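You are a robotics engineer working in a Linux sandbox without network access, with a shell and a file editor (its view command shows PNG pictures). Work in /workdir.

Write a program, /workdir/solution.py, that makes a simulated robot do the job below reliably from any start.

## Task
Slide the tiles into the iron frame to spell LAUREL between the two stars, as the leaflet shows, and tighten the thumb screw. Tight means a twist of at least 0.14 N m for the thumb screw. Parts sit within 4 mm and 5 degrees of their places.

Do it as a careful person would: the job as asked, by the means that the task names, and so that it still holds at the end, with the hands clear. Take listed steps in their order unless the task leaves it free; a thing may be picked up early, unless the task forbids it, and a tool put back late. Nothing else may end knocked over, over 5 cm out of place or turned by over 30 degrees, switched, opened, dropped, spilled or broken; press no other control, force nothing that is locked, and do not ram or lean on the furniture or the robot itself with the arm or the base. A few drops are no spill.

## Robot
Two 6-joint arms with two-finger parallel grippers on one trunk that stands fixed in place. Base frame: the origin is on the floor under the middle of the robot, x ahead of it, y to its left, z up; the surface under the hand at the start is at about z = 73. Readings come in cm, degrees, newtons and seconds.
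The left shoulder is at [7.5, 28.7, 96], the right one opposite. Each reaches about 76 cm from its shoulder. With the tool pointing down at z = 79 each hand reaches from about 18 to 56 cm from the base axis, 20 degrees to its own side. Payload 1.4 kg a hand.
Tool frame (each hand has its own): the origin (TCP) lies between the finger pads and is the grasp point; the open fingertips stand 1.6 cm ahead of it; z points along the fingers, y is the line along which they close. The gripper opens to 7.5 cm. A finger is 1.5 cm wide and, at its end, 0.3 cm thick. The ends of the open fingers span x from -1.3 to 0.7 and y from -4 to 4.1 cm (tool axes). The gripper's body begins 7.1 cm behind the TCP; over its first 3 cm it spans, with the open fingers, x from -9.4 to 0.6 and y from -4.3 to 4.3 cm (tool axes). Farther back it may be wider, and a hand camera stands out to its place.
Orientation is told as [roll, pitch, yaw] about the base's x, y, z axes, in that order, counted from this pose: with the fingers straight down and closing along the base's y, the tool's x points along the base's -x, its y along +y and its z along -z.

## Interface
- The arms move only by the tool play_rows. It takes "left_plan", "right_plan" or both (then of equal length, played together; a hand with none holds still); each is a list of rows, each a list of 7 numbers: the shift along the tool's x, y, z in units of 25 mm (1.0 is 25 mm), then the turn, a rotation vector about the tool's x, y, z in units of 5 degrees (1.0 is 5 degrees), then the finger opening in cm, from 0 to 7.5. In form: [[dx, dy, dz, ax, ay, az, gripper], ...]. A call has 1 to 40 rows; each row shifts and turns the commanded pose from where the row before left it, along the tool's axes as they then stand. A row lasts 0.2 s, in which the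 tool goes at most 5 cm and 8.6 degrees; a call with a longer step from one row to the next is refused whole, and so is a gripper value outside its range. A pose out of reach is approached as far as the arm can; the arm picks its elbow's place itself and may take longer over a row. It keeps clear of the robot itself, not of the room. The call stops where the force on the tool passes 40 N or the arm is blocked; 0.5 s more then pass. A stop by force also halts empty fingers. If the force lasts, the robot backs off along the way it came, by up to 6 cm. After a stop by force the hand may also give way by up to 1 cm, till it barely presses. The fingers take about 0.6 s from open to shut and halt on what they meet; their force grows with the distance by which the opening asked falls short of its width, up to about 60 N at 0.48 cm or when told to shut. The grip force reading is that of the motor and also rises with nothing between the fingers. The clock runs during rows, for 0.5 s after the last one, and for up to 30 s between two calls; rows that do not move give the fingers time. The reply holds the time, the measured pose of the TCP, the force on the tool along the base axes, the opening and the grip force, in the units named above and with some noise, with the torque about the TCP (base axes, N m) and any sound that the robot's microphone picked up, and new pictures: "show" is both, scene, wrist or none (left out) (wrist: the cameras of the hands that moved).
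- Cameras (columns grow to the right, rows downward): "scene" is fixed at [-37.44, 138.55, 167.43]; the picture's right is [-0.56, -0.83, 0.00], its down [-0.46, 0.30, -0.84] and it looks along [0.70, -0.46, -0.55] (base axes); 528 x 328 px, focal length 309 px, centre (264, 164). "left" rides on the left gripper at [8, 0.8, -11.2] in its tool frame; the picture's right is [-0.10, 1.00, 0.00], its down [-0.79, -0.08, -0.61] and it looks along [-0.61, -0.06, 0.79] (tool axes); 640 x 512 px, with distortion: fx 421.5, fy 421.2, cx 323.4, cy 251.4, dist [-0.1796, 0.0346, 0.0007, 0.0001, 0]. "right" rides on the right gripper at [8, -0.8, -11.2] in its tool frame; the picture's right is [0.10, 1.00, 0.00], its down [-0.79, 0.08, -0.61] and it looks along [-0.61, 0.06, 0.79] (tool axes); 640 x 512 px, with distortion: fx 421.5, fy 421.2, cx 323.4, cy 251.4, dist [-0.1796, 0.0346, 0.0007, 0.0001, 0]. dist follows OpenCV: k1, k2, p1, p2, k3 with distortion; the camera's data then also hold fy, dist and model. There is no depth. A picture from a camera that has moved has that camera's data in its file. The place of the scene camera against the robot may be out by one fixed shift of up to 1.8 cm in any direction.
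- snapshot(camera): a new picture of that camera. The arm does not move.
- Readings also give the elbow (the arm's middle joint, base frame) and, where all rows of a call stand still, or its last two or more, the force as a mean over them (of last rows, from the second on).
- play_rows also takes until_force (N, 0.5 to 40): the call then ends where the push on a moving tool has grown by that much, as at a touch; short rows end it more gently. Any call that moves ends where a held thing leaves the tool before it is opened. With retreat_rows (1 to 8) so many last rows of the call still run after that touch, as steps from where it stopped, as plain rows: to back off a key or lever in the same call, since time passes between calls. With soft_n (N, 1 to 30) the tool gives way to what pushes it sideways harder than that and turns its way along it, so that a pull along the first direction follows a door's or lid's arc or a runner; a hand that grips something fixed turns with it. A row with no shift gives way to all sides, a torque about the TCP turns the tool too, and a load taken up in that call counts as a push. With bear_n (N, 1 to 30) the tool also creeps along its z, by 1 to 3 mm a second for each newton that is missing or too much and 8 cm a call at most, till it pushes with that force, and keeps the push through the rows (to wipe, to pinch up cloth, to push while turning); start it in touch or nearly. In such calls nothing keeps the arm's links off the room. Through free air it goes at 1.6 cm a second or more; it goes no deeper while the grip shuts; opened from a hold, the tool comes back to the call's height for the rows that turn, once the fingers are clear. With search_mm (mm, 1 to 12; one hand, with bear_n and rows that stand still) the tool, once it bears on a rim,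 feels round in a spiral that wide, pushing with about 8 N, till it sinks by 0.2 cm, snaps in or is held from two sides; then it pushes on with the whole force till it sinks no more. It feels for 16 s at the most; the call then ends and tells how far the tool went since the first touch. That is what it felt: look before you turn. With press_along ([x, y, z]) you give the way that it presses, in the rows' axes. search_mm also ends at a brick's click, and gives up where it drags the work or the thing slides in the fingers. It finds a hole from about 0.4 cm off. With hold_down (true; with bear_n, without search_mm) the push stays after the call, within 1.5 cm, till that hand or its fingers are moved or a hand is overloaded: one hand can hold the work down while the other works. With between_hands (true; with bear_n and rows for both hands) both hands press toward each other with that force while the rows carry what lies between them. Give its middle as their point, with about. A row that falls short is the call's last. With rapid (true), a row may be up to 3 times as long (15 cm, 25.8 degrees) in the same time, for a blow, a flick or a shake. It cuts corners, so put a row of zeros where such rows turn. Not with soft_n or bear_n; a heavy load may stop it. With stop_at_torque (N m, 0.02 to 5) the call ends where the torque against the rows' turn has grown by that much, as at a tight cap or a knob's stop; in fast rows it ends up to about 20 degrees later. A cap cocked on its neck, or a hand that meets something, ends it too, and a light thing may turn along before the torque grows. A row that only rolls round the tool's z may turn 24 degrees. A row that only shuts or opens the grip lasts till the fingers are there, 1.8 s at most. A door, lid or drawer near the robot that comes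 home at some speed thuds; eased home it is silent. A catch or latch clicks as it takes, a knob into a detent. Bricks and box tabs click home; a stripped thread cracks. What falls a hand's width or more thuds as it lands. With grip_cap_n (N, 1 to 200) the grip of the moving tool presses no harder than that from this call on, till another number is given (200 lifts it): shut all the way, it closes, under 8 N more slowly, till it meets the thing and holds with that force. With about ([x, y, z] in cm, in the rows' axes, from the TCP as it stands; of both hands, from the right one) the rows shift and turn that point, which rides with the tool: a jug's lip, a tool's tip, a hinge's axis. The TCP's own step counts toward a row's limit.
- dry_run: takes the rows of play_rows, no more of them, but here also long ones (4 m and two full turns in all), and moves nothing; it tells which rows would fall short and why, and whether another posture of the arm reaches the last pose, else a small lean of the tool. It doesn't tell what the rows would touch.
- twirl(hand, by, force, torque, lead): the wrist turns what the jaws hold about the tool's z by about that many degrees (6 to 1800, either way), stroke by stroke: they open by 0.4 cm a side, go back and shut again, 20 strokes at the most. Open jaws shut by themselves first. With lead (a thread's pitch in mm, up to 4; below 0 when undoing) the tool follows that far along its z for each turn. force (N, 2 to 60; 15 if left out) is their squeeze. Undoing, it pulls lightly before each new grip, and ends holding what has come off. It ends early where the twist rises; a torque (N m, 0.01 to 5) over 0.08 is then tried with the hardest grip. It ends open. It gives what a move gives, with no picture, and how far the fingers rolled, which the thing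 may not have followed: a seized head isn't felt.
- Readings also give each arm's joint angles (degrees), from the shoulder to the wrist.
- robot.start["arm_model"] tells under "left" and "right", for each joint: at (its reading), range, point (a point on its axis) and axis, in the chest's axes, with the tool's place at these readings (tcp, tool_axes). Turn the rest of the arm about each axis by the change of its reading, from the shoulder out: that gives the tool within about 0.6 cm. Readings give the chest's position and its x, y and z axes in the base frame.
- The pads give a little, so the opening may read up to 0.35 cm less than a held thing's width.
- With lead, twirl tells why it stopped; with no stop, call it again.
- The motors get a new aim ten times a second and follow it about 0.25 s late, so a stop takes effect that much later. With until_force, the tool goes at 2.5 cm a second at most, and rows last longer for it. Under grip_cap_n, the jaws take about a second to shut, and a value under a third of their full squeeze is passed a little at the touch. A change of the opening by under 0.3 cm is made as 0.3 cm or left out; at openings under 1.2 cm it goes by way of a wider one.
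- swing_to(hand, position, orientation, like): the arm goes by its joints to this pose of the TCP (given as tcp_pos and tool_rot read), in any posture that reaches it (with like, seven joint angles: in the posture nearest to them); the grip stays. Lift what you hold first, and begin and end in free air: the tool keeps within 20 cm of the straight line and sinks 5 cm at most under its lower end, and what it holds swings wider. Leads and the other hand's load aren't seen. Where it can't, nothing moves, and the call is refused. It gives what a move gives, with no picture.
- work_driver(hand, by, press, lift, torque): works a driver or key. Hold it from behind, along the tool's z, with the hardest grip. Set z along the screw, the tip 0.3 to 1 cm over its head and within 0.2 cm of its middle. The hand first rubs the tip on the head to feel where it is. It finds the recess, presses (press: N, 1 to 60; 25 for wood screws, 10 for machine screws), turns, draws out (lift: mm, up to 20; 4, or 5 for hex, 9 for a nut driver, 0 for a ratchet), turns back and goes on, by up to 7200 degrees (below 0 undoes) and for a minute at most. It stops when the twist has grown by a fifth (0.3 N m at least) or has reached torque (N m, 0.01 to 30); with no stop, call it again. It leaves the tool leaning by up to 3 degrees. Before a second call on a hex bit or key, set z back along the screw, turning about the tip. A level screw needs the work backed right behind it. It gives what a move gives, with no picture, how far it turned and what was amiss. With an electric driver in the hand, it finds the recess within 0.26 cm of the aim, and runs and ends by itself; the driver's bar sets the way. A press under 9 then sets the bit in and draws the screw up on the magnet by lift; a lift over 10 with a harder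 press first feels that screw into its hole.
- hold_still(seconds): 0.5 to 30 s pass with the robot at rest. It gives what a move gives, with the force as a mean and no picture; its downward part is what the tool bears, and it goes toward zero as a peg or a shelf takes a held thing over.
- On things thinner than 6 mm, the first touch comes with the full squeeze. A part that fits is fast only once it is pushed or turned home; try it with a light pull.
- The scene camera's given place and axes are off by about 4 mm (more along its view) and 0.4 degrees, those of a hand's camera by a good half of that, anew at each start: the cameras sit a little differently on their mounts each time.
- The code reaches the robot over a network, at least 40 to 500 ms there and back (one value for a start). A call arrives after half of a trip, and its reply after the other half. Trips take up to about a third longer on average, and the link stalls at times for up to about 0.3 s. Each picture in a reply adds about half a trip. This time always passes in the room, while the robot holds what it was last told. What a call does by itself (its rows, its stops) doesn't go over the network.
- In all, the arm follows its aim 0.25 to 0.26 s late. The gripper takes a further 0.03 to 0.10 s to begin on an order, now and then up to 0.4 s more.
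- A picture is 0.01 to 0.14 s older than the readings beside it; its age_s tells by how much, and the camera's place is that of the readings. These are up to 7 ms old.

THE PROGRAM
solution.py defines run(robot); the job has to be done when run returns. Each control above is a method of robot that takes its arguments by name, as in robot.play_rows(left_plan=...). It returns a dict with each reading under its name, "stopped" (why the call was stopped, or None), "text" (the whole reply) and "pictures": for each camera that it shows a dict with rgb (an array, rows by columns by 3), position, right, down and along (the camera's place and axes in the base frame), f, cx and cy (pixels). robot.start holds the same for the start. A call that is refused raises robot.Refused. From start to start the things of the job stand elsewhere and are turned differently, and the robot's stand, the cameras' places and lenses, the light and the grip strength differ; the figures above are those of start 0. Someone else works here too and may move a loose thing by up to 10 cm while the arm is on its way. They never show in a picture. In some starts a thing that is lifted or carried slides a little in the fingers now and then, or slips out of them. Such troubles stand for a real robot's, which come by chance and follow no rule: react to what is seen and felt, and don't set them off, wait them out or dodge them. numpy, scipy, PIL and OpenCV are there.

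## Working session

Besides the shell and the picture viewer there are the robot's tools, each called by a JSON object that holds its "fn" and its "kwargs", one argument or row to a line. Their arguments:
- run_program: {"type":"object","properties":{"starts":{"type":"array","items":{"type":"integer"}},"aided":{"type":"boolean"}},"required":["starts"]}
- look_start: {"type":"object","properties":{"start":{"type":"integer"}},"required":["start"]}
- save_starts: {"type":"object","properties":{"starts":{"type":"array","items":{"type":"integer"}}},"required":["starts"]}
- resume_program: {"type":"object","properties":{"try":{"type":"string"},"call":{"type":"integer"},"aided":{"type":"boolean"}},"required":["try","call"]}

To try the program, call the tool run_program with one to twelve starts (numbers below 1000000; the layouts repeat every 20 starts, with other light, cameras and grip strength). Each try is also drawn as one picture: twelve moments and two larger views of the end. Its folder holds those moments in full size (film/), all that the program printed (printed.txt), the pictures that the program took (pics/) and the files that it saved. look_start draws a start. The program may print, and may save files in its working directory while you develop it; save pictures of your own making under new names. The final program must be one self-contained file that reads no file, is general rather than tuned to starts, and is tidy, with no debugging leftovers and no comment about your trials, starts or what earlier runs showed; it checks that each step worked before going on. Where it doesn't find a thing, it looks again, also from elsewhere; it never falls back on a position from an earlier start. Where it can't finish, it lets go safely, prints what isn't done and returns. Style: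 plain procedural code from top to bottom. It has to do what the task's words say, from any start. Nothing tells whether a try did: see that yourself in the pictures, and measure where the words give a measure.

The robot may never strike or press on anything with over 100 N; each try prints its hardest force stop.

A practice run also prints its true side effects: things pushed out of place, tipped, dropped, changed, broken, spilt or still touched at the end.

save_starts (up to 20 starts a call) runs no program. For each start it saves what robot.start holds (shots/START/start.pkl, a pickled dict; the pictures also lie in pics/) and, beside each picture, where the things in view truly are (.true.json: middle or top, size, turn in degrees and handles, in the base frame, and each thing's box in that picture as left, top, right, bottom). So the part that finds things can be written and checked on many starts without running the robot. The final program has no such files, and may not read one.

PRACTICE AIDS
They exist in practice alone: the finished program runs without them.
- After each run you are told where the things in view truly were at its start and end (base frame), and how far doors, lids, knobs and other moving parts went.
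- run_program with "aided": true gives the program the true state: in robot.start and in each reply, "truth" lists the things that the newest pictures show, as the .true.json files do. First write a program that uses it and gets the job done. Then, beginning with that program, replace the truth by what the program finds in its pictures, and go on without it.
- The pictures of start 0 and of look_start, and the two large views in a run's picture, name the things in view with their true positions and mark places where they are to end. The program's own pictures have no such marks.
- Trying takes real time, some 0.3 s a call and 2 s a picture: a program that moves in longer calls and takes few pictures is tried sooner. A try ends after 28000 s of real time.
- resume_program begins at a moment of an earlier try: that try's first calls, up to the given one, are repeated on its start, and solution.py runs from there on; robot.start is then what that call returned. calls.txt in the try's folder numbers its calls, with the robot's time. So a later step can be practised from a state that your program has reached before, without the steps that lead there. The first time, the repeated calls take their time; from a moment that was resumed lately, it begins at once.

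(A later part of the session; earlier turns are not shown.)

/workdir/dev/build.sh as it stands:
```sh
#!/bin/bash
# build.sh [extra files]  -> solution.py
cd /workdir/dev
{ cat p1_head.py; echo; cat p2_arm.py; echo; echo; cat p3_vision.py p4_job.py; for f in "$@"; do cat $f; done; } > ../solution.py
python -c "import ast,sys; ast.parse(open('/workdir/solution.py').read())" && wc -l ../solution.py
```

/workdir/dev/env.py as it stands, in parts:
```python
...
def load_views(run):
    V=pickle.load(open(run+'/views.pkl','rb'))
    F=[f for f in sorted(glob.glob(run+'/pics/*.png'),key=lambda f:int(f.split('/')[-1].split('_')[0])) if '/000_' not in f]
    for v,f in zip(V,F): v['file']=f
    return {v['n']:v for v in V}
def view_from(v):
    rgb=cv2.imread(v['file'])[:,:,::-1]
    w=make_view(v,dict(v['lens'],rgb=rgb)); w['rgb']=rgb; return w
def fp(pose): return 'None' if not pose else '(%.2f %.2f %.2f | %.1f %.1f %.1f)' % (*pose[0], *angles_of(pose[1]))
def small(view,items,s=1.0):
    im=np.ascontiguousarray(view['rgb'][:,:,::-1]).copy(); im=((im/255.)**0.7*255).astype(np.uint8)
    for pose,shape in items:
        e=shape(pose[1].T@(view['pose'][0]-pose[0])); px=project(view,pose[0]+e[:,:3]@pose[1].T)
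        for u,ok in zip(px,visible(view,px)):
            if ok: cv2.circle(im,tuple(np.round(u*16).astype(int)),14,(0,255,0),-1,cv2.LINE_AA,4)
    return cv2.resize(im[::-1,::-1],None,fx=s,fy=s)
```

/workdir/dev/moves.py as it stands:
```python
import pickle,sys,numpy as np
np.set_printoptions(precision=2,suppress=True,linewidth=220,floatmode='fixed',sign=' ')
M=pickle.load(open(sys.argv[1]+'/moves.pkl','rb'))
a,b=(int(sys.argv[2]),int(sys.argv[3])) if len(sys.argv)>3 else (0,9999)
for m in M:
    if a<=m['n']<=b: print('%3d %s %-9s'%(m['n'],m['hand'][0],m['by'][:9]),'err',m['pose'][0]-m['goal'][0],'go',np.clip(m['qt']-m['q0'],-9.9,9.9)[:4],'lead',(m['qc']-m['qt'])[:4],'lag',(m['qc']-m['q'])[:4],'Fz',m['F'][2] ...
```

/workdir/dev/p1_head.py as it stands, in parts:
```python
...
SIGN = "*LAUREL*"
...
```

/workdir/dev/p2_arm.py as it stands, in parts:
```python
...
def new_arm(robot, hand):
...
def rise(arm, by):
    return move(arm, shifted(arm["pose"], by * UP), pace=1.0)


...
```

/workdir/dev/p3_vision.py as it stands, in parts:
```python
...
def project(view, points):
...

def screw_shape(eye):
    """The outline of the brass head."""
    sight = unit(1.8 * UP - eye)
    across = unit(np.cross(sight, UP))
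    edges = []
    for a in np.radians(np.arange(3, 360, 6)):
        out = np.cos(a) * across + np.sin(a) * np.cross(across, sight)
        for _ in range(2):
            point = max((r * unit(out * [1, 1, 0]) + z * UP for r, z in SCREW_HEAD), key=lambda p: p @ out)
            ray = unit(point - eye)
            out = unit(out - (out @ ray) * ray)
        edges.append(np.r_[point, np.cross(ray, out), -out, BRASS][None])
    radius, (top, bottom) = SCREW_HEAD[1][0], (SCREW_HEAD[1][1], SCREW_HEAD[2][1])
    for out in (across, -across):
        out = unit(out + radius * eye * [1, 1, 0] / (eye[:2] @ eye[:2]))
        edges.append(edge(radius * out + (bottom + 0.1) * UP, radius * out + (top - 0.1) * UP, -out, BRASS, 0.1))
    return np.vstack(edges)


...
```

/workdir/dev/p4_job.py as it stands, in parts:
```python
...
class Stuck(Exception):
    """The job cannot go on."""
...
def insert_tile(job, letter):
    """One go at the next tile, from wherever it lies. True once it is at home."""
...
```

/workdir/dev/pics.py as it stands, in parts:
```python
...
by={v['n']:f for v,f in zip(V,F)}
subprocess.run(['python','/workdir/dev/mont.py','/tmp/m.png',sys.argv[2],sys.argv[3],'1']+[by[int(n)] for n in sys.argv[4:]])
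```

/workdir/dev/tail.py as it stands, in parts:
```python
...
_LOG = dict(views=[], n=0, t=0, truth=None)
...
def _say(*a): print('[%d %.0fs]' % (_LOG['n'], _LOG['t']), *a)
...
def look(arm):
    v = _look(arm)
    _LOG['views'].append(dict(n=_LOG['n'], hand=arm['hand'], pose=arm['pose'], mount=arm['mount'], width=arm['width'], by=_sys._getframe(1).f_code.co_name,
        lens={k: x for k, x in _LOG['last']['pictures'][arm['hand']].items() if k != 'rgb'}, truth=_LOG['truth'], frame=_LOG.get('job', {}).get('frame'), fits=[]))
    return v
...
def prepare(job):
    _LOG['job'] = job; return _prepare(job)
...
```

{"fn": "run_program", "kwargs": {
  "starts": [0],
  "aided": true
}}

```text
start 0: the program ran to its end; ended at 56 s after 35 calls; force stops 0; side effects: sign screw is still touched; picture: runs/013_start0/film.png
truly, at the start (base frame, cm): star tile middle [56.1, 27.5, 75.6], turned -88.0 degrees; letter l tile middle [45.4, -15.5, 75.6], turned -93.0 degrees; letter a tile middle [56.1, -22.5, 75.6], turned -89.0 degrees; letter u tile middle [45.4, 34.5, 75.6], turned 88.0 degrees; letter r tile middle [56.1, -15.5, 75.6], turned -92.0 degrees; letter e tile middle [45.4, -22.5, 75.6], turned -87.0 degrees; letter l tile middle [56.1, 34.5, 75.6], turned 91.0 degrees; star tile middle [45.4, 27.5, 75.6], turned -91.0 degrees; iron frame middle [46.9, 6.0, 75.3], turned -90.0 degrees; tile work board middle [55.4, 6.0, 74.2], turned -90.0 degrees
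truly, at the end (base frame, cm): star tile middle [56.1, 27.5, 75.6], turned -88.0 degrees; letter l tile middle [45.4, -15.5, 75.6], turned -93.0 degrees; letter a tile middle [56.1, -22.5, 75.6], turned -89.0 degrees; letter u tile middle [45.4, 34.5, 75.6], turned 88.0 degrees; letter r tile middle [56.1, -15.5, 75.6], turned -92.0 degrees; letter e tile middle [45.4, -22.5, 75.6], turned -87.0 degrees; letter l tile middle [56.1, 34.5, 75.6], turned 91.0 degrees; star tile middle [45.4, 27.5, 75.6], turned -91.0 degrees; thumb screw middle [47.5, -8.6, 76.4], turned -100.0 degrees; iron frame middle [46.9, 6.0, 75.3], turned -90.0 degrees; tile work board middle [55.4, 6.0, 74.2], turned -90.0 degrees; house sign leaflet middle [83.4, -31.6, 86.3], turned -89.0 degrees
37 [{'centre': [64.0, -19.1, 78.1], 'yaw': -90.0, 'tilt': 1, 'foot_top_z': [76.9, 79.4]}]
[26 33s] screw (47.22 -8.24 76.85 | -0.3 0.7 -1.1) hand-in-screw (-0.07 -0.02 1.59 | 0.1 -35.5 -0.1) w 2.69 s:0.94/44 [{'centre': [47.2, -8.8, 77.8], 'yaw': -100.0, 'tilt': 2, 'foot_top_z': [76.5, 79.1]}]
[26 33s] frame (47.61 -9.29 75.22 | 0.0 0.0 -1.3) screw in frame (-0.41 1.04 1.62 | -0.3 0.7 0.2) s:0.94/44 f:0.42/54
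[28 35s] screw (46.96 -8.50 75.51 | -0.9 1.4 -1.4) hand-in-screw (-0.09 -0.02 1.60 | 0.1 -35.2 -0.1) w 2.69 s:0.96/45 [{'centre': [46.9, -9.0, 76.5], 'yaw': -101.0, 'tilt': 2, 'foot_top_z': [75.3, 77.8]}]
[28 35s] frame (47.61 -9.29 75.22 | 0.0 0.0 -1.3) screw in frame (-0.67 0.78 0.29 | -0.9 1.4 -0.1) s:0.96/45 f:0.48/62
[30 36s] screw (47.45 -8.26 75.38 | -0.3 0.0 -1.4) hand-in-screw (-0.11 -0.02 1.61 | -0.0 -35.0 0.0) w 2.69 s:0.92/44 [{'centre': [47.3, -8.8, 76.4], 'yaw': -101.0, 'tilt': 2, 'foot_top_z': [75.1, 77.7]}]
[30 36s] frame (47.61 -9.29 75.22 | 0.0 0.0 -1.3) screw in frame (-0.18 1.03 0.16 | -0.3 0.0 -0.1) s:0.92/44 f:0.48/62
[32 37s] screw (47.53 -8.23 75.39 | -0.4 0.1 -1.2) hand-in-screw (-0.09 -0.02 1.60 | 0.1 -35.3 -0.0) w 2.69 s:0.83/39 [{'centre': [47.4, -8.7, 76.4], 'yaw': -100.0, 'tilt': 2, 'foot_top_z': [75.1, 77.7]}]
[32 37s] screw in frame (-0.10 1.06 0.16 | -0.4 0.1 0.1) [-1.2, -0.8, 2.3]
t: 54.6
left_tcp_pos: [24.62, 27.53, 91.71]
left_tool_rot: [-2.4, -0.8, -0.1]
left_wrist_force: [0.9, -0.2, 0.2]
left_mean force: [0.76, -0.2, 0.05]
left_torque: [0.0, 0.02, -0.01]
left_width: 7.51
left_grip_force: 0.1
left_joint angles: [4.5, -8.0, 0.0, 126.4, 60.7, 87.6, 4.3]
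left_elbow: [4.28, 30.09, 122.11]
right_tcp_pos: [47.04, -8.32, 78.5]
right_tool_rot: [2.8, -37.3, -3.2]
right_wrist_force: [-1.1, -0.3, 5.3]
right_mean force: [-1.2, -0.12, 5.12]
right_torque: [0.04, 0.07, 0.03]
right_width: 2.69
right_grip_force: 27.3
right_joint angles: [31.6, 36.1, 0.0, 109.3, 1.2, 107.8, 28.5]
right_elbow: [20.89, -20.78, 117.31]
right joints allow a turn about the tool's z of: [90.0, -150.0]
the right tool went since the first touch: [0.03, 0.03, -0.03]
chest position: [0.0, -0.02, 95.98]
chest axes: [[1.0, 0.0, 0.0001], [0.0, 1.0, 0.0], [-0.0001, 0.0, 1.0]]
[35 55s] screw (47.91 -8.23 75.43 | 1.8 -1.7 -1.4) hand-in-screw (-0.20 -0.02 1.64 | 0.0 -36.0 -0.0) w 2.69 s:0.87/41 [{'centre': [47.5, -8.6, 76.4], 'yaw': -100.0, 'tilt': 2, 'foot_top_z': [75.1, 77.7]}]
[35 55s] screw in frame (0.27 1.07 0.21 | 1.8 -1.7 -0.1) [-0.4, 0.2, 3.4]
[35 55s] END
```

```bash
cd /workdir; head -14 runs/013_start0/printed.txt | cut -c1-260; python dev/moves.py runs/013_start0 12 40 | cut -c1-200; python - <<'E'
import pickle,glob,cv2,numpy as np
exec(open('/workdir/dev/env.py').read())
V=load_views('/workdir/runs/013_start0'); ims=[]
for n,v in V.items():
    if n>11:
        w=view_from(v); f=[f for f in v['fits'] if f[0]=='screw_shape'][0]
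        im=small(w,[],1)
        ims.append(cv2.resize(im[140:400,130:470],None,fx=1.1,fy=1.1)); cv2.putText(ims[-1],str(n),(5,20),0,0.7,(0,255,255),2)
while len(ims)%4: ims.append(ims[0]*0)
cv2.imwrite('/tmp/m.png',np.vstack([np.hstack(ims[i:i+4]) for i in range(0,len(ims),4)]))
E
```

```text
[4 4s] calibrate_mount True [-7.44  0.64 12.85]
[6 7s] calibrate_mount True [-7.59 -0.64 12.75]
[8 9s] scan left bend [2.51 0.28 0.  ] tiles U(45.3 34.7 75.7 179) *(45.4 27.7 75.8 0) *(56.0 27.9 76.0 3) frame None screw [ 65.37 -18.52  74.87]
[11 14s] scan right bend [-0.6  -0.18  0.  ] tiles U(45.3 34.7 75.7 179) *(45.4 27.7 75.8 0) *(56.0 27.9 76.0 3) E(45.8 -22.5 76.2 2) L(45.9 -15.6 76.3 -4) A(56.4 -22.7 76.4 -0) R(56.3 -15.9 76.6 -3) frame (47.61 -9.29 75.22 | 0.0 0.0 -1.3) screw [ 65.43 -19.3
[13 19s] screw (64.69 -19.05 75.16 | -0.2 0.3 10.0) hand-in-screw (-1.59 -0.46 3.74 | 0.1 -35.3 -0.1) w 5.0 s:0.80/59 [{'centre': [64.4, -19.0, 76.1], 'yaw': -90.0, 'tilt': 0, 'foot_top_z': [74.9, 77.3]}]
[15 21s] screw (64.47 -18.80 75.16 | 0.1 0.7 10.0) hand-in-screw (-0.22 -0.30 1.04 | -0.2 -35.5 -0.1) w 5.0 s:0.80/59 [{'centre': [64.4, -19.0, 76.1], 'yaw': -90.0, 'tilt': 0, 'foot_top_z': [74.9, 77.3]}]
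[17 22s] screw (64.45 -18.77 75.29 | -0.0 0.8 10.0) hand-in-screw (-0.04 -0.14 1.29 | 0.3 -35.8 -0.4) w 5.0 s:0.81/60 [{'centre': [64.4, -19.0, 76.1], 'yaw': -90.0, 'tilt': 0, 'foot_top_z': [74.9, 77.3]}]
[19 23s] screw (64.48 -18.77 75.28 | -0.1 0.6 10.0) hand-in-screw (-0.27 -0.14 1.11 | 0.1 -35.4 -0.1) w 5.0 s:0.82/61 [{'centre': [64.4, -19.0, 76.1], 'yaw': -90.0, 'tilt': 0, 'foot_top_z': [74.9, 77.3]}]
[22 27s] screw (64.72 -18.70 75.14 | 0.2 0.4 10.0) hand-in-screw (-0.23 -0.02 1.51 | -0.3 -35.8 0.2) w 2.69 s:0.93/39 [{'centre': [64.4, -19.0, 76.1], 'yaw': -90.0, 'tilt': 0, 'foot_top_z': [74.9, 77.3]}]
[24 29s] screw (64.32 -18.86 77.27 | 0.2 0.8 10.1) hand-in-screw (-0.22 -0.03 1.51 | -0.2 -35.2 0.1) w 2.69 s:0.88/37 [{'centre': [64.0, -19.1, 78.1], 'yaw': -90.0, 'tilt': 1, 'foot_top_z': [76.9, 79.4]}]
[26 33s] screw (47.22 -8.24 76.85 | -0.3 0.7 -1.1) hand-in-screw (-0.07 -0.02 1.59 | 0.1 -35.5 -0.1) w 2.69 s:0.94/44 [{'centre': [47.2, -8.8, 77.8], 'yaw': -100.0, 'tilt': 2, 'foot_top_z': [76.5, 79.1]}]
[26 33s] frame (47.61 -9.29 75.22 | 0.0 0.0 -1.3) screw in frame (-0.41 1.04 1.62 | -0.3 0.7 0.2) s:0.94/44 f:0.42/54
[28 35s] screw (46.96 -8.50 75.51 | -0.9 1.4 -1.4) hand-in-screw (-0.09 -0.02 1.60 | 0.1 -35.2 -0.1) w 2.69 s:0.96/45 [{'centre': [46.9, -9.0, 76.5], 'yaw': -101.0, 'tilt': 2, 'foot_top_z': [75.3, 77.8]}]
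[28 35s] frame (47.61 -9.29 75.22 | 0.0 0.0 -1.3) screw in frame (-0.67 0.78 0.29 | -0.9 1.4 -0.1) s:0.96/45 f:0.48/62
 12 r travel    err [-0.08 -0.07  0.02] go [-2.04  9.90 -9.90 -9.90] lead [-0.20  0.78  0.40 -0.33] lag [-0.15  1.01  0.01 -0.20] Fz 0.1
 14 r experimen err [-0.23 -0.05 -0.16] go [ 0.47  6.08 -5.66 -0.44] lead [ 0.14  0.84 -0.33  0.15] lag [ 0.11  1.18 -1.34  0.69] Fz 0.8
 16 r experimen err [ 0.13 -0.09  0.22] go [ 0.29 -0.12 -0.10  0.09] lead [ 0.14 -0.75 -0.48  0.15] lag [ 0.29 -0.76  0.05 -0.28] Fz -1.7
 18 r experimen err [-0.05 -0.15 -0.09] go [ 0.19 -0.18  0.55 -0.28] lead [ 0.13 -0.75  0.41 -0.30] lag [ 0.27 -0.83  0.45 -0.48] Fz -1.1
 20 r experimen err [ 0.02 -0.01 -0.00] go [ 0.13 -0.00 -0.10 -0.13] lead [ 0.13  0.08 -0.47 -0.30] lag [ 0.17 -0.00 -0.30 -0.41] Fz 0.1
 23 r rise      err [-0.39 -0.16 -0.86] go [-0.00 -2.61 -2.06  4.67] lead [-0.03 -0.75 -0.47  0.15] lag [ 0.06 -1.18 -1.28  0.48] Fz -1.3
 25 r travel    err [-0.23 -0.05 -0.30] go [ 9.90 -9.90  9.90 -9.90] lead [ 0.13  0.92  0.41 -0.30] lag [ 0.13  0.75  0.08 -0.19] Fz 0.8
 27 r travel    err [-0.50 -0.28 -0.61] go [-0.00  1.13  0.22 -1.74] lead [-0.03  0.92  0.33 -0.27] lag [ 0.01  0.25  0.51 -1.43] Fz 0.0
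 29 r travel    err [-0.07 -0.06 -0.14] go [ 0.04  0.14  0.47 -2.25] lead [-0.03  0.77  0.32 -0.42] lag [-0.04  0.55  0.46 -0.69] Fz 2.0
 31 r experimen err [ 0.03 -0.03  0.36] go [-0.01  0.46  0.36 -1.17] lead [-0.03  0.72  0.35 -0.49] lag [-0.02  1.12  0.71 -1.36] Fz 2.3
```

View /tmp/m.png

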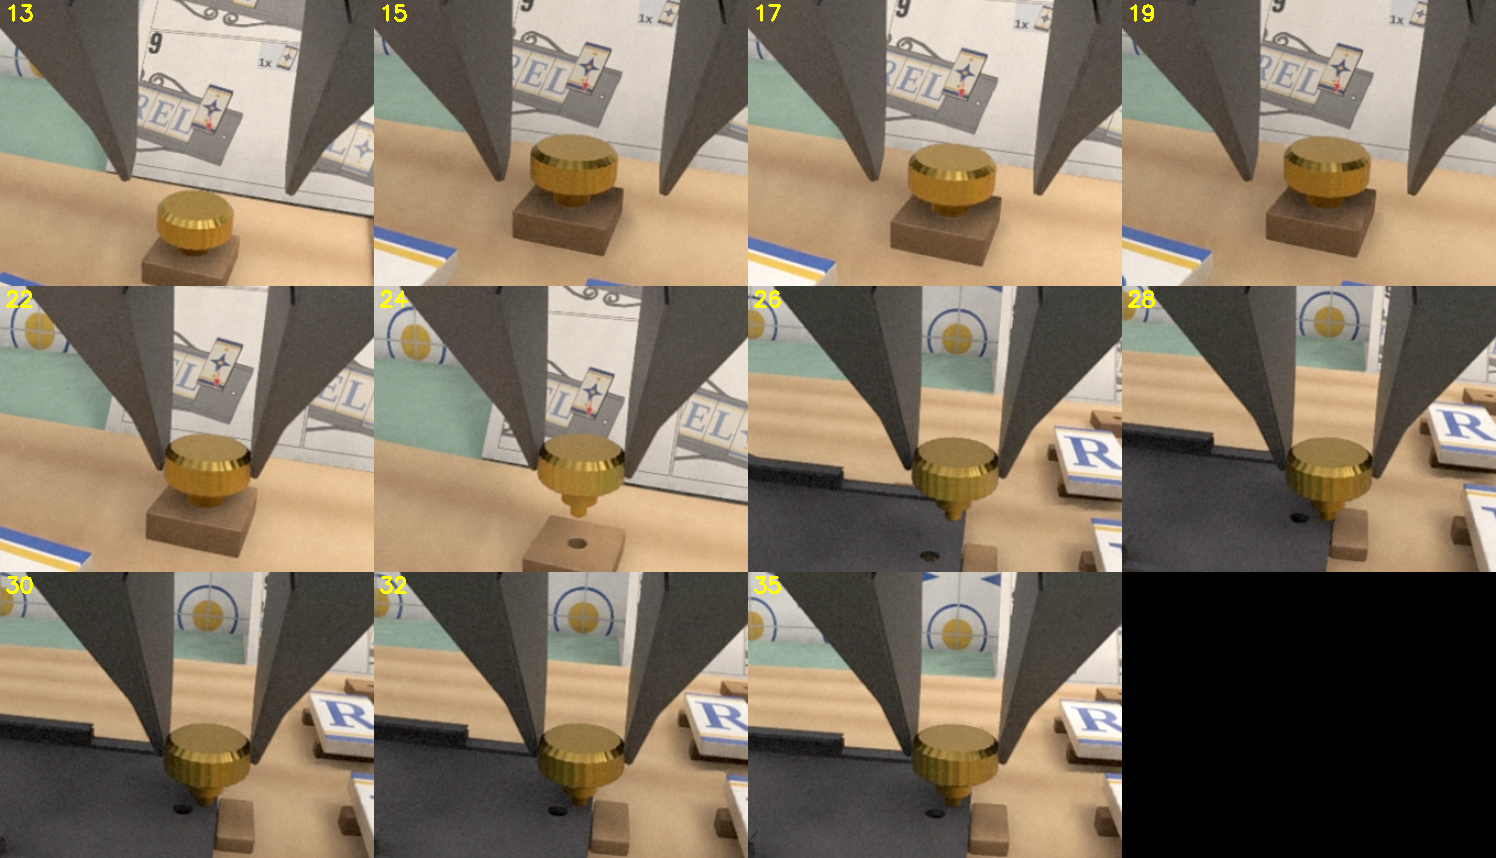

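```bash
cd /workdir; python - <<'E'
exec(open('/workdir/dev/env.py').read())
V=load_views('/workdir/runs/013_start0'); ims=[]
for n in (26,28):
    v=V[n]; w=view_from(v); s=[f for f in v['fits'] if f[0]=='screw_shape'][0][4][0]
    f=[f for f in v['fits'] if f[0]=='frame_shape'][0]
    print(fp(f[1]),fp(f[4][0]),f[4][1:])
    ims.append(small(w,[(f[4][0],frame_shape),(s,screw_shape)],1.1))
cv2.imwrite('/tmp/m.png',np.hstack(ims))
E
```

```text
(47.61 -9.29 75.22 | 0.0 0.0 -1.3) (46.84 -8.65 75.62 | -0.8 0.2 -1.1) (np.float64(0.421875), np.int64(54))
(47.61 -9.29 75.22 | 0.0 0.0 -1.3) (47.34 -9.91 75.26 | 1.2 1.1 -0.9) (np.float64(0.4806201550387597), np.int64(62))
```

View /tmp/m.png

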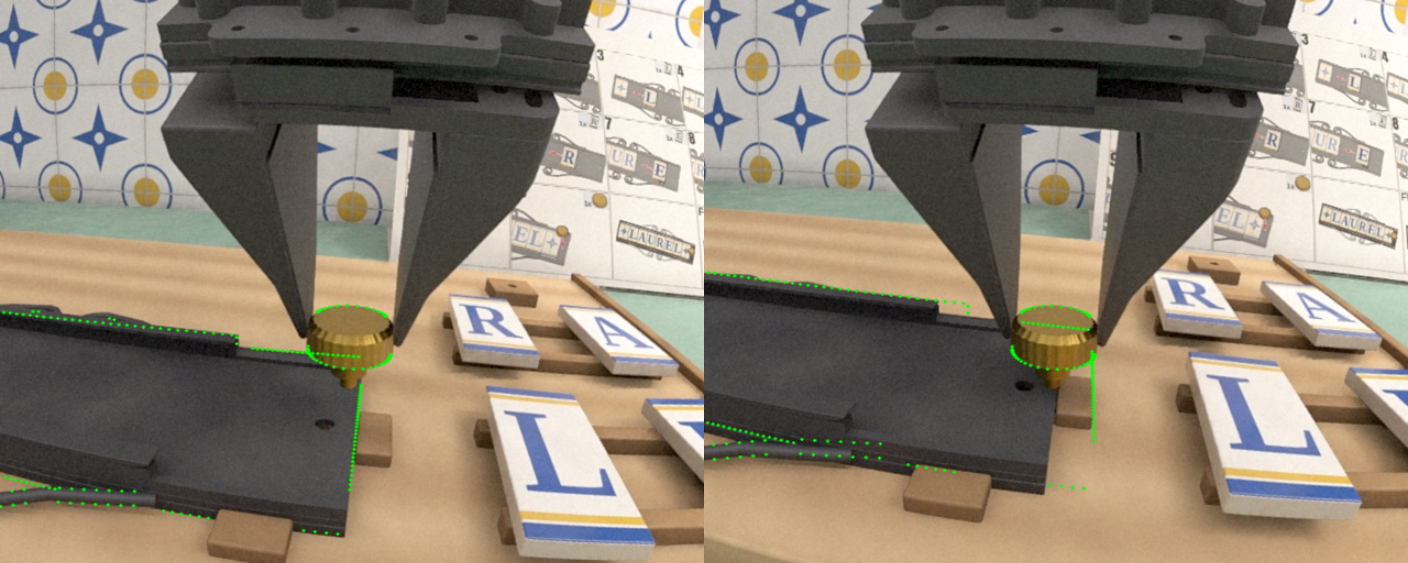

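```bash
cd /workdir; cat > /tmp/x.py <<'E'
_LOG["limit"]=500
def experiment(robot):
    job = dict(left=new_arm(robot, "left"), right=new_arm(robot, "right"), tiles=[], frame=None, screw=None, placed=0)
    prepare(job)
    for letter in SIGN:
        if not any(insert_tile(job, letter) for _ in range(8)):
            raise Stuck(f"the {letter} tile does not go in")
        job["placed"] += 1
    rise(job['right'], 4)
    look(job['right'])
    _say('SAVED')
    _pickle.dump({k: ({a: b for a, b in v.items() if a not in ('robot',)} if k in ('left', 'right') else v) for k, v in job.items()}, open('job.pkl', 'wb'))
E
dev/build.sh tail.py /tmp/x.py
```

```text
1060 ../solution.py
```

{"fn": "run_program", "kwargs": {
  "starts": [0,1,12],
  "aided": true
}}

```text
start 0: the program ran to its end; ended at 466 s after 272 calls; force stops 0; side effects: none; picture: runs/014_start0/film.png
truly, at the start (base frame, cm): star tile middle [56.1, 27.5, 75.6], turned -88.0 degrees; letter l tile middle [45.4, -15.5, 75.6], turned -93.0 degrees; letter a tile middle [56.1, -22.5, 75.6], turned -89.0 degrees; letter u tile middle [45.4, 34.5, 75.6], turned 88.0 degrees; letter r tile middle [56.1, -15.5, 75.6], turned -92.0 degrees; letter e tile middle [45.4, -22.5, 75.6], turned -87.0 degrees; letter l tile middle [56.1, 34.5, 75.6], turned 91.0 degrees; star tile middle [45.4, 27.5, 75.6], turned -91.0 degrees; iron frame middle [46.9, 6.0, 75.3], turned -90.0 degrees; tile work board middle [55.4, 6.0, 74.2], turned -90.0 degrees
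truly, at the end (base frame, cm): star tile middle [46.9, 18.9, 75.5], turned -90.0 degrees; letter l tile middle [47.0, 15.4, 75.5], turned -90.0 degrees; letter a tile middle [46.9, 11.9, 75.5], turned -90.0 degrees; letter u tile middle [47.0, 8.4, 75.5], turned -90.0 degrees; letter r tile middle [47.0, 4.9, 75.5], turned -90.0 degrees; letter e tile middle [47.0, 1.4, 75.5], turned -90.0 degrees; letter l tile middle [47.0, -2.1, 75.5], turned -90.0 degrees; star tile middle [47.0, -5.6, 75.5], turned -90.0 degrees; thumb screw middle [64.4, -19.0, 76.1], turned -90.0 degrees; iron frame middle [46.9, 6.0, 75.3], turned -90.0 degrees; tile work board middle [55.4, 6.0, 74.2], turned -90.0 degrees; house sign leaflet middle [83.4, -31.6, 86.3], turned -89.0 degrees
rame (-2.31 36.93 0.55 | -0.1 0.1 1.0) w 5.51 F [-0.1, -0.3, 1.8] t:0.98/127 t:0.98/127
[237 415s] measure_tile pick_tile * hand-in-tile (-0.92 0.01 -0.77 | 0.3 -21.7 0.2) in-frame (-2.32 36.91 0.56 | -0.2 -0.0 0.8) w 5.51 F [-1.7, -0.9, 1.0] t:0.96/125
[239 416s] measure_tile pick_tile * hand-in-tile (-0.87 0.03 -0.73 | 0.0 -21.7 -0.1) in-frame (-2.26 36.90 0.64 | -0.1 -0.1 1.0) w 5.51 F [1.8, -1.0, -1.5] t:0.98/127
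[241 418s] measure_tile pick_tile * hand-in-tile (-0.96 0.05 -0.71 | 0.1 -21.9 0.5) in-frame (-2.30 36.70 0.64 | -0.2 -0.1 0.7) w 5.51 F [1.7, 0.1, -1.5] t:0.96/125
[245 422s] measure_tile pick_tile * hand-in-tile (-0.81 0.02 -0.44 | 0.1 -21.9 -0.2) in-frame (-2.39 36.67 2.84 | -0.4 -0.0 0.7) w 3.40 F [-0.3, 0.6, -1.0] t:0.97/90
[249 433s] insert_tile * -> False
[252 441s] measure_tile hover_over * hand-in-tile (-2.44 -1.03 2.57 | 0.3 -21.8 2.0) in-frame (-13.56 9.82 -1.44 | 0.3 0.2 -1.0) w 5.51 F [-1.1, -1.2, 0.6] t:0.96/125
[252 441s] measure_tile hover_over * hand-in-tile (-2.44 -1.03 2.57 | 0.3 -21.8 2.1) in-frame (-13.54 9.79 -1.42 | 0.2 0.1 -1.0) w 5.51 F [-1.1, -1.2, 0.6] t:0.96/125 t:0.97/126
[254 444s] measure_tile pick_tile * hand-in-tile (-1.09 0.04 -0.54 | 0.1 -21.8 -0.0) in-frame (-13.35 9.69 -1.48 | 0.1 -0.2 -1.2) w 5.51 F [-1.3, -1.1, 0.1] t:0.95/124
[257 448s] measure_tile pick_tile * hand-in-tile (-1.05 -0.02 -0.54 | -0.0 -21.6 0.4) in-frame (-13.43 9.65 3.19 | 0.1 -0.2 -1.1) w 3.40 F [0.7, 0.9, -1.3] t:0.87/79
[259 451s] measure_tile seat_tile * hand-in-tile (-0.96 -0.02 -0.60 | -0.1 -21.9 0.3) in-frame (-0.34 2.45 3.09 | 0.1 6.1 -0.1) w 3.40 F [-2.7, -1.0, 0.0] t:0.97/87
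[261 453s] measure_tile seat_tile * hand-in-tile (-0.97 -0.02 -0.59 | -0.0 -21.9 0.4) in-frame (-0.52 2.29 1.86 | -0.5 6.2 -0.1) w 3.40 F [-0.6, -0.9, 0.2] t:0.97/88
[263 454s] measure_tile seat_tile * hand-in-tile (-0.97 -0.01 -0.60 | 0.0 -21.9 0.4) in-frame (-0.28 2.47 2.08 | -0.2 6.4 0.1) w 3.40 F [-2.0, -0.4, -0.7] t:0.93/85
[266 458s] measure_tile seat_tile * hand-in-tile (-0.82 0.07 -0.47 | 0.7 -20.9 0.1) in-frame (0.04 2.68 0.72 | -0.2 -0.6 0.4) w 4.39 F [1.9, 0.9, 0.3] t:0.97/126
[269 462s] measure_tile push_home * hand-in-tile (-1.05 0.37 0.07 | 15.4 -21.6 0.0) in-frame (-0.07 4.03 0.62 | -0.2 -0.4 0.1) w 4.42 F [-2.2, -2.5, 1.7] f:0.76/121 t:0.95/104
[269 462s] measure_channel right y 3.66 exp 3.60 tip [-0.84  1.9   0.22] frame (46.94 -8.73 75.17 | 0.0 0.0 -0.9) f:0.76/121 t:0.95/104
[270 464s] insert_tile * -> True
[272 466s] SAVED
[272 466s] END

start 1: the program ran to its end; ended at 523 s after 293 calls; force stops 0; side effects: none; picture: runs/014_start1/film.png
truly, at the start (base frame, cm): star tile middle [56.1, 32.5, 75.6], turned -88.0 degrees; letter l tile middle [45.4, -10.5, 75.6], turned -93.0 degrees; letter a tile middle [56.1, -17.5, 75.6], turned -89.0 degrees; letter u tile middle [45.4, 39.5, 75.6], turned 88.0 degrees; letter r tile middle [56.1, -10.5, 75.6], turned -92.0 degrees; letter e tile middle [45.4, -17.5, 75.6], turned -87.0 degrees; letter l tile middle [56.1, 39.5, 75.6], turned 91.0 degrees; star tile middle [45.4, 32.5, 75.6], turned -91.0 degrees; iron frame middle [46.9, 11.0, 75.3], turned -90.0 degrees; tile work board middle [55.4, 11.0, 74.2], turned -90.0 degrees
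truly, at the end (base frame, cm): star tile middle [47.0, -0.6, 75.5], turned -90.0 degrees; letter l tile middle [46.9, 20.4, 75.5], turned -90.0 degrees; letter a tile middle [47.0, 16.9, 75.5], turned -90.0 degrees; letter u tile middle [47.0, 13.4, 75.5], turned -90.0 degrees; letter r tile middle [47.0, 9.9, 75.5], turned -90.0 degrees; letter e tile middle [47.0, 6.4, 75.5], turned -90.0 degrees; letter l tile middle [47.0, 2.9, 75.5], turned -90.0 degrees; star tile middle [46.9, 23.9, 75.5], turned -90.0 degrees; thumb screw middle [64.4, -14.0, 76.1], turned -90.0 degrees; iron frame middle [46.9, 11.0, 75.3], turned -90.0 degrees; tile work board middle [55.4, 11.0, 74.2], turned -90.0 degrees
(8.41 37.47 0.43 | -0.3 0.0 3.7) w 5.50 F [-0.2, 0.1, 0.7] t:0.99/129
[258 467s] measure_tile hover_over * hand-in-tile (-3.24 -0.69 1.84 | -0.7 -20.8 0.4) in-frame (8.41 37.50 0.43 | -0.2 0.0 3.7) w 5.50 F [-0.2, 0.1, 0.7] t:0.99/129 t:0.97/126
[260 470s] measure_tile pick_tile * hand-in-tile (-0.96 0.11 -0.87 | 0.4 -21.1 -0.0) in-frame (8.46 37.53 0.42 | -0.1 -0.3 3.7) w 5.50 F [-3.0, -0.5, 1.2] t:0.92/120
[262 471s] measure_tile pick_tile * hand-in-tile (-0.69 0.10 -0.82 | 0.3 -21.7 -0.2) in-frame (8.51 37.41 0.53 | -0.1 -0.4 3.7) w 5.50 F [1.4, -0.2, -1.0] t:0.95/124
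[264 473s] measure_tile pick_tile * hand-in-tile (-0.89 0.07 -0.89 | 0.1 -21.6 0.1) in-frame (8.53 37.36 0.54 | -0.1 -0.4 3.7) w 5.50 F [3.8, -0.1, -2.0] t:0.95/124
[268 478s] measure_tile pick_tile * hand-in-tile (-0.58 -0.03 -1.30 | 0.0 -22.9 -0.4) in-frame (7.75 37.50 2.95 | -0.1 1.9 4.0) w 3.42 F [-0.3, -0.8, -1.3] t:0.98/82
[272 490s] insert_tile * -> False
[275 498s] measure_tile hover_over * hand-in-tile (-3.35 -0.75 3.14 | 0.7 -21.7 3.0) in-frame (-12.34 5.09 -1.51 | -0.2 -0.0 -3.1) w 5.50 F [1.0, 0.9, -0.5] t:0.92/120
[275 498s] measure_tile hover_over * hand-in-tile (-3.36 -0.75 3.14 | 0.7 -21.7 3.0) in-frame (-12.34 5.11 -1.51 | -0.1 -0.0 -3.1) w 5.50 F [1.0, 0.9, -0.5] t:0.92/120 t:0.94/122
[277 501s] measure_tile pick_tile * hand-in-tile (-1.07 -0.10 -0.51 | -0.3 -21.6 0.3) in-frame (-12.25 5.12 -1.55 | -0.2 -0.2 -3.3) w 5.50 F [-1.3, -0.8, 0.3] t:0.98/128
[280 506s] measure_tile pick_tile * hand-in-tile (-1.03 -0.02 -0.51 | -0.1 -21.7 -0.1) in-frame (-12.31 5.00 2.62 | -0.4 -0.0 -3.1) w 3.39 F [0.0, 0.6, -1.5] t:0.85/78
[282 509s] measure_tile seat_tile * hand-in-tile (-0.98 -0.01 -0.55 | -0.2 -21.9 -0.2) in-frame (-0.26 2.28 3.09 | -0.1 6.3 0.0) w 3.39 F [-2.3, -0.8, -0.1] t:0.97/89
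[284 510s] measure_tile seat_tile * hand-in-tile (-1.00 -0.02 -0.53 | -0.1 -21.9 -0.1) in-frame (-0.47 2.43 2.07 | -0.1 6.4 -0.0) w 3.39 F [0.8, -0.3, 0.5] t:0.97/89
[287 515s] measure_tile seat_tile * hand-in-tile (-0.80 0.07 -0.55 | -0.1 -21.7 -0.3) in-frame (0.04 2.51 0.66 | 0.2 -0.0 0.2) w 4.40 F [1.4, 1.1, 0.0] t:0.98/127
[290 520s] measure_tile push_home * hand-in-tile (-1.22 0.36 0.08 | 15.0 -21.7 -0.3) in-frame (0.00 3.96 0.62 | 0.4 -0.0 0.2) w 4.42 F [-3.1, -4.5, 1.2] f:0.76/115 t:0.98/108
[290 520s] measure_channel right y 3.66 exp 3.60 tip [-1.02  1.89  0.23] frame (47.43 -4.17 75.30 | 0.0 0.0 -0.0) f:0.76/115 t:0.98/108
[291 521s] insert_tile * -> True
[293 523s] SAVED
[293 523s] END

start 12: the program ran to its end; ended at 481 s after 282 calls; force stops 0; side effects: none; picture: runs/014_start12/film.png
truly, at the start (base frame, cm): star tile middle [56.1, 22.5, 75.6], turned -88.0 degrees; letter l tile middle [45.4, -20.5, 75.6], turned -93.0 degrees; letter a tile middle [56.1, -27.5, 75.6], turned -89.0 degrees; letter u tile middle [45.4, 29.5, 75.6], turned 88.0 degrees; letter r tile middle [56.1, -20.5, 75.6], turned -92.0 degrees; letter e tile middle [45.4, -27.5, 75.6], turned -87.0 degrees; letter l tile middle [56.1, 29.5, 75.6], turned 91.0 degrees; star tile middle [45.4, 22.5, 75.6], turned -91.0 degrees; thumb screw middle [64.4, -24.0, 76.1], turned -90.0 degrees
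truly, at the end (base frame, cm): star tile middle [47.0, -10.6, 75.5], turned -90.0 degrees; letter l tile middle [47.0, 10.4, 75.5], turned -90.0 degrees; letter a tile middle [46.9, 6.9, 75.5], turned -90.0 degrees; letter u tile middle [47.0, 3.4, 75.5], turned -90.0 degrees; letter r tile middle [47.0, -0.1, 75.5], turned -90.0 degrees; letter e tile middle [47.0, -3.6, 75.5], turned -90.0 degrees; letter l tile middle [47.0, -7.1, 75.5], turned -90.0 degrees; star tile middle [46.9, 13.9, 75.5], turned -90.0 degrees; thumb screw middle [64.4, -24.0, 76.1], turned -90.0 degrees; iron frame middle [46.9, 1.0, 75.3], turned -90.0 degrees; tile work board middle [55.4, 1.0, 74.2], turned -90.0 degrees; house sign leaflet middle [82.9, -37.5, 86.3], turned -90.0 degrees
7.52 0.67 | 0.1 -0.3 -0.0) w 4.43 F [-1.7, -3.5, 1.3] f:0.81/141 t:0.88/99
[248 419s] measure_channel right y 7.17 exp 7.10 tip [-0.57  5.4   0.2 ] frame (46.77 -13.73 75.21 | 0.0 0.0 -1.7) f:0.81/141 t:0.88/99
[249 421s] insert_tile L -> True
[252 429s] measure_tile hover_over * hand-in-tile (-1.66 0.27 3.32 | -1.0 -21.8 0.4) in-frame (8.35 37.05 0.94 | 0.0 -0.0 4.8) w 5.51 F [0.0, 0.4, 1.2] t:0.94/122
[252 429s] measure_tile hover_over * hand-in-tile (-1.66 0.27 3.33 | -0.9 -21.8 0.4) in-frame (8.35 37.05 0.93 | -0.0 -0.0 4.8) w 5.51 F [0.0, 0.4, 1.2] t:0.94/122 t:0.96/125
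[254 432s] measure_tile pick_tile * hand-in-tile (-1.00 -0.09 -0.61 | -0.1 -21.4 -0.3) in-frame (8.30 37.06 0.88 | 0.1 -0.2 4.9) w 5.51 F [-3.6, 0.1, 0.6] t:0.98/127
[257 436s] measure_tile pick_tile * hand-in-tile (-0.80 0.01 -0.61 | 0.2 -21.9 -0.3) in-frame (8.06 36.99 2.83 | -0.2 0.5 4.9) w 3.40 F [-0.1, 0.5, -1.5] t:0.92/86
[261 448s] insert_tile * -> False
[264 456s] measure_tile hover_over * hand-in-tile (-1.48 0.22 2.82 | 0.4 -21.7 2.8) in-frame (-14.88 13.64 -1.44 | 0.4 -0.2 -1.4) w 5.51 F [-0.6, 0.1, 1.4] t:0.95/124
[264 456s] measure_tile hover_over * hand-in-tile (-1.48 0.23 2.82 | 0.4 -21.7 2.8) in-frame (-14.90 13.59 -1.46 | 0.3 -0.1 -1.4) w 5.51 F [-0.6, 0.1, 1.4] t:0.95/124 t:0.98/127
[266 458s] measure_tile pick_tile * hand-in-tile (-1.05 0.29 -0.56 | -0.1 -21.9 0.2) in-frame (-14.80 13.50 -1.47 | 0.3 -0.2 -1.6) w 5.51 F [-2.1, -1.3, 2.5] t:0.96/125
[269 463s] measure_tile pick_tile * hand-in-tile (-0.77 -0.01 -0.56 | 0.0 -22.1 -0.2) in-frame (-14.84 14.12 2.99 | 0.3 -0.1 -1.2) w 3.40 F [0.3, -0.5, -2.1] t:0.88/82
[271 467s] measure_tile seat_tile * hand-in-tile (-0.71 -0.01 -0.60 | 0.0 -22.4 -0.2) in-frame (-0.39 2.42 2.87 | 0.1 6.3 -0.1) w 3.40 F [-2.5, -0.4, 0.0] t:0.95/88
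[273 468s] measure_tile seat_tile * hand-in-tile (-0.71 -0.01 -0.60 | 0.0 -22.3 -0.2) in-frame (-0.43 2.35 1.76 | 0.0 6.2 -0.2) w 3.40 F [-0.3, 0.1, 0.0] t:0.94/87
[276 473s] measure_tile seat_tile * hand-in-tile (-0.28 0.11 -0.45 | 0.8 -22.0 -0.5) in-frame (0.04 2.69 0.77 | -0.3 -0.6 0.4) w 4.40 F [1.1, -0.6, 1.1] t:0.97/126
[279 477s] measure_tile push_home * hand-in-tile (-1.05 0.36 0.07 | 15.4 -21.8 -0.6) in-frame (-0.11 3.98 0.61 | -0.2 -0.2 0.3) w 4.43 F [-2.4, -2.5, 0.9] f:0.80/122 t:0.98/109
[279 477s] measure_channel right y 3.67 exp 3.60 tip [-0.85  1.9   0.23] frame (46.89 -13.88 75.14 | 0.0 0.0 -1.9) f:0.80/122 t:0.98/109
[280 478s] insert_tile * -> True
[282 480s] SAVED
[282 480s] END
```

```bash
cd /workdir; grep -h "LOST\|REPLY\|FAILED\|REFUSED\|None" runs/014_*/printed.txt | grep -v "scan" | cut -c1-170; python - <<'E'
exec(open('/workdir/dev/env.py').read())
V=load_views('/workdir/runs/013_start0'); ims=[]
for n in (24,26,30):
    v=V[n]; w=view_from(v); s=[f for f in v['fits'] if f[0]=='screw_shape'][0][4][0]
    c=project(w,s[0]+s[1]@[0,0,0.8])[0]; u0,v0=np.round(c).astype(int)-50
    im=((w['rgb'][v0:v0+100,u0:u0+100,::-1]/255.)**0.6*255).astype(np.uint8); im=cv2.resize(im,None,fx=5,fy=5,interpolation=cv2.INTER_CUBIC)
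    for r,z in ((0.28,0),(0.28,0.5),(0.55,0.5),(1.335,1.28)):
        a=np.radians(np.arange(0,360,15)); P=np.c_[r*np.cos(a),r*np.sin(a),z+0*a]
        for u in project(w,s[0]+P@s[1].T): cv2.circle(im,tuple(np.round(((u-[u0,v0]+.5)*5-.5)*16).astype(int)),16,(0,255,0),-1,cv2.LINE_AA,4)
    ims.append(im[::-1,::-1])
cv2.imwrite('/tmp/m.png',np.hstack(ims))
E
```

```text
[79 138s] measure_tile push_home L hand-in-tile None in-frame None w 4.42 F [-3.3, -5.1, -0.7] f:0.75/126 t:0.62/68
[153 284s] measure_tile push_home U hand-in-tile None in-frame None w 4.42 F [-1.3, -4.5, 1.5] f:0.75/138 t:0.64/70
[222 408s] REPLY play_rows stopped in row 9 (right hand): the held thing left the tool; the commanded pose is now the measured one 
[223 409s] LOST L w 0.1
[26 46s] measure_tile hover_over * hand-in-tile None in-frame None w 5.51 F [0.3, -0.4, 0.7] t:0.16/21
[54 94s] measure_tile push_home * hand-in-tile None in-frame None w 4.43 F [-1.3, -4.4, 2.2] f:0.87/93 t:0.66/73
[149 256s] measure_tile push_home U hand-in-tile None in-frame None w 4.43 F [-2.3, -4.1, 2.2] f:0.56/103 t:0.65/85
```

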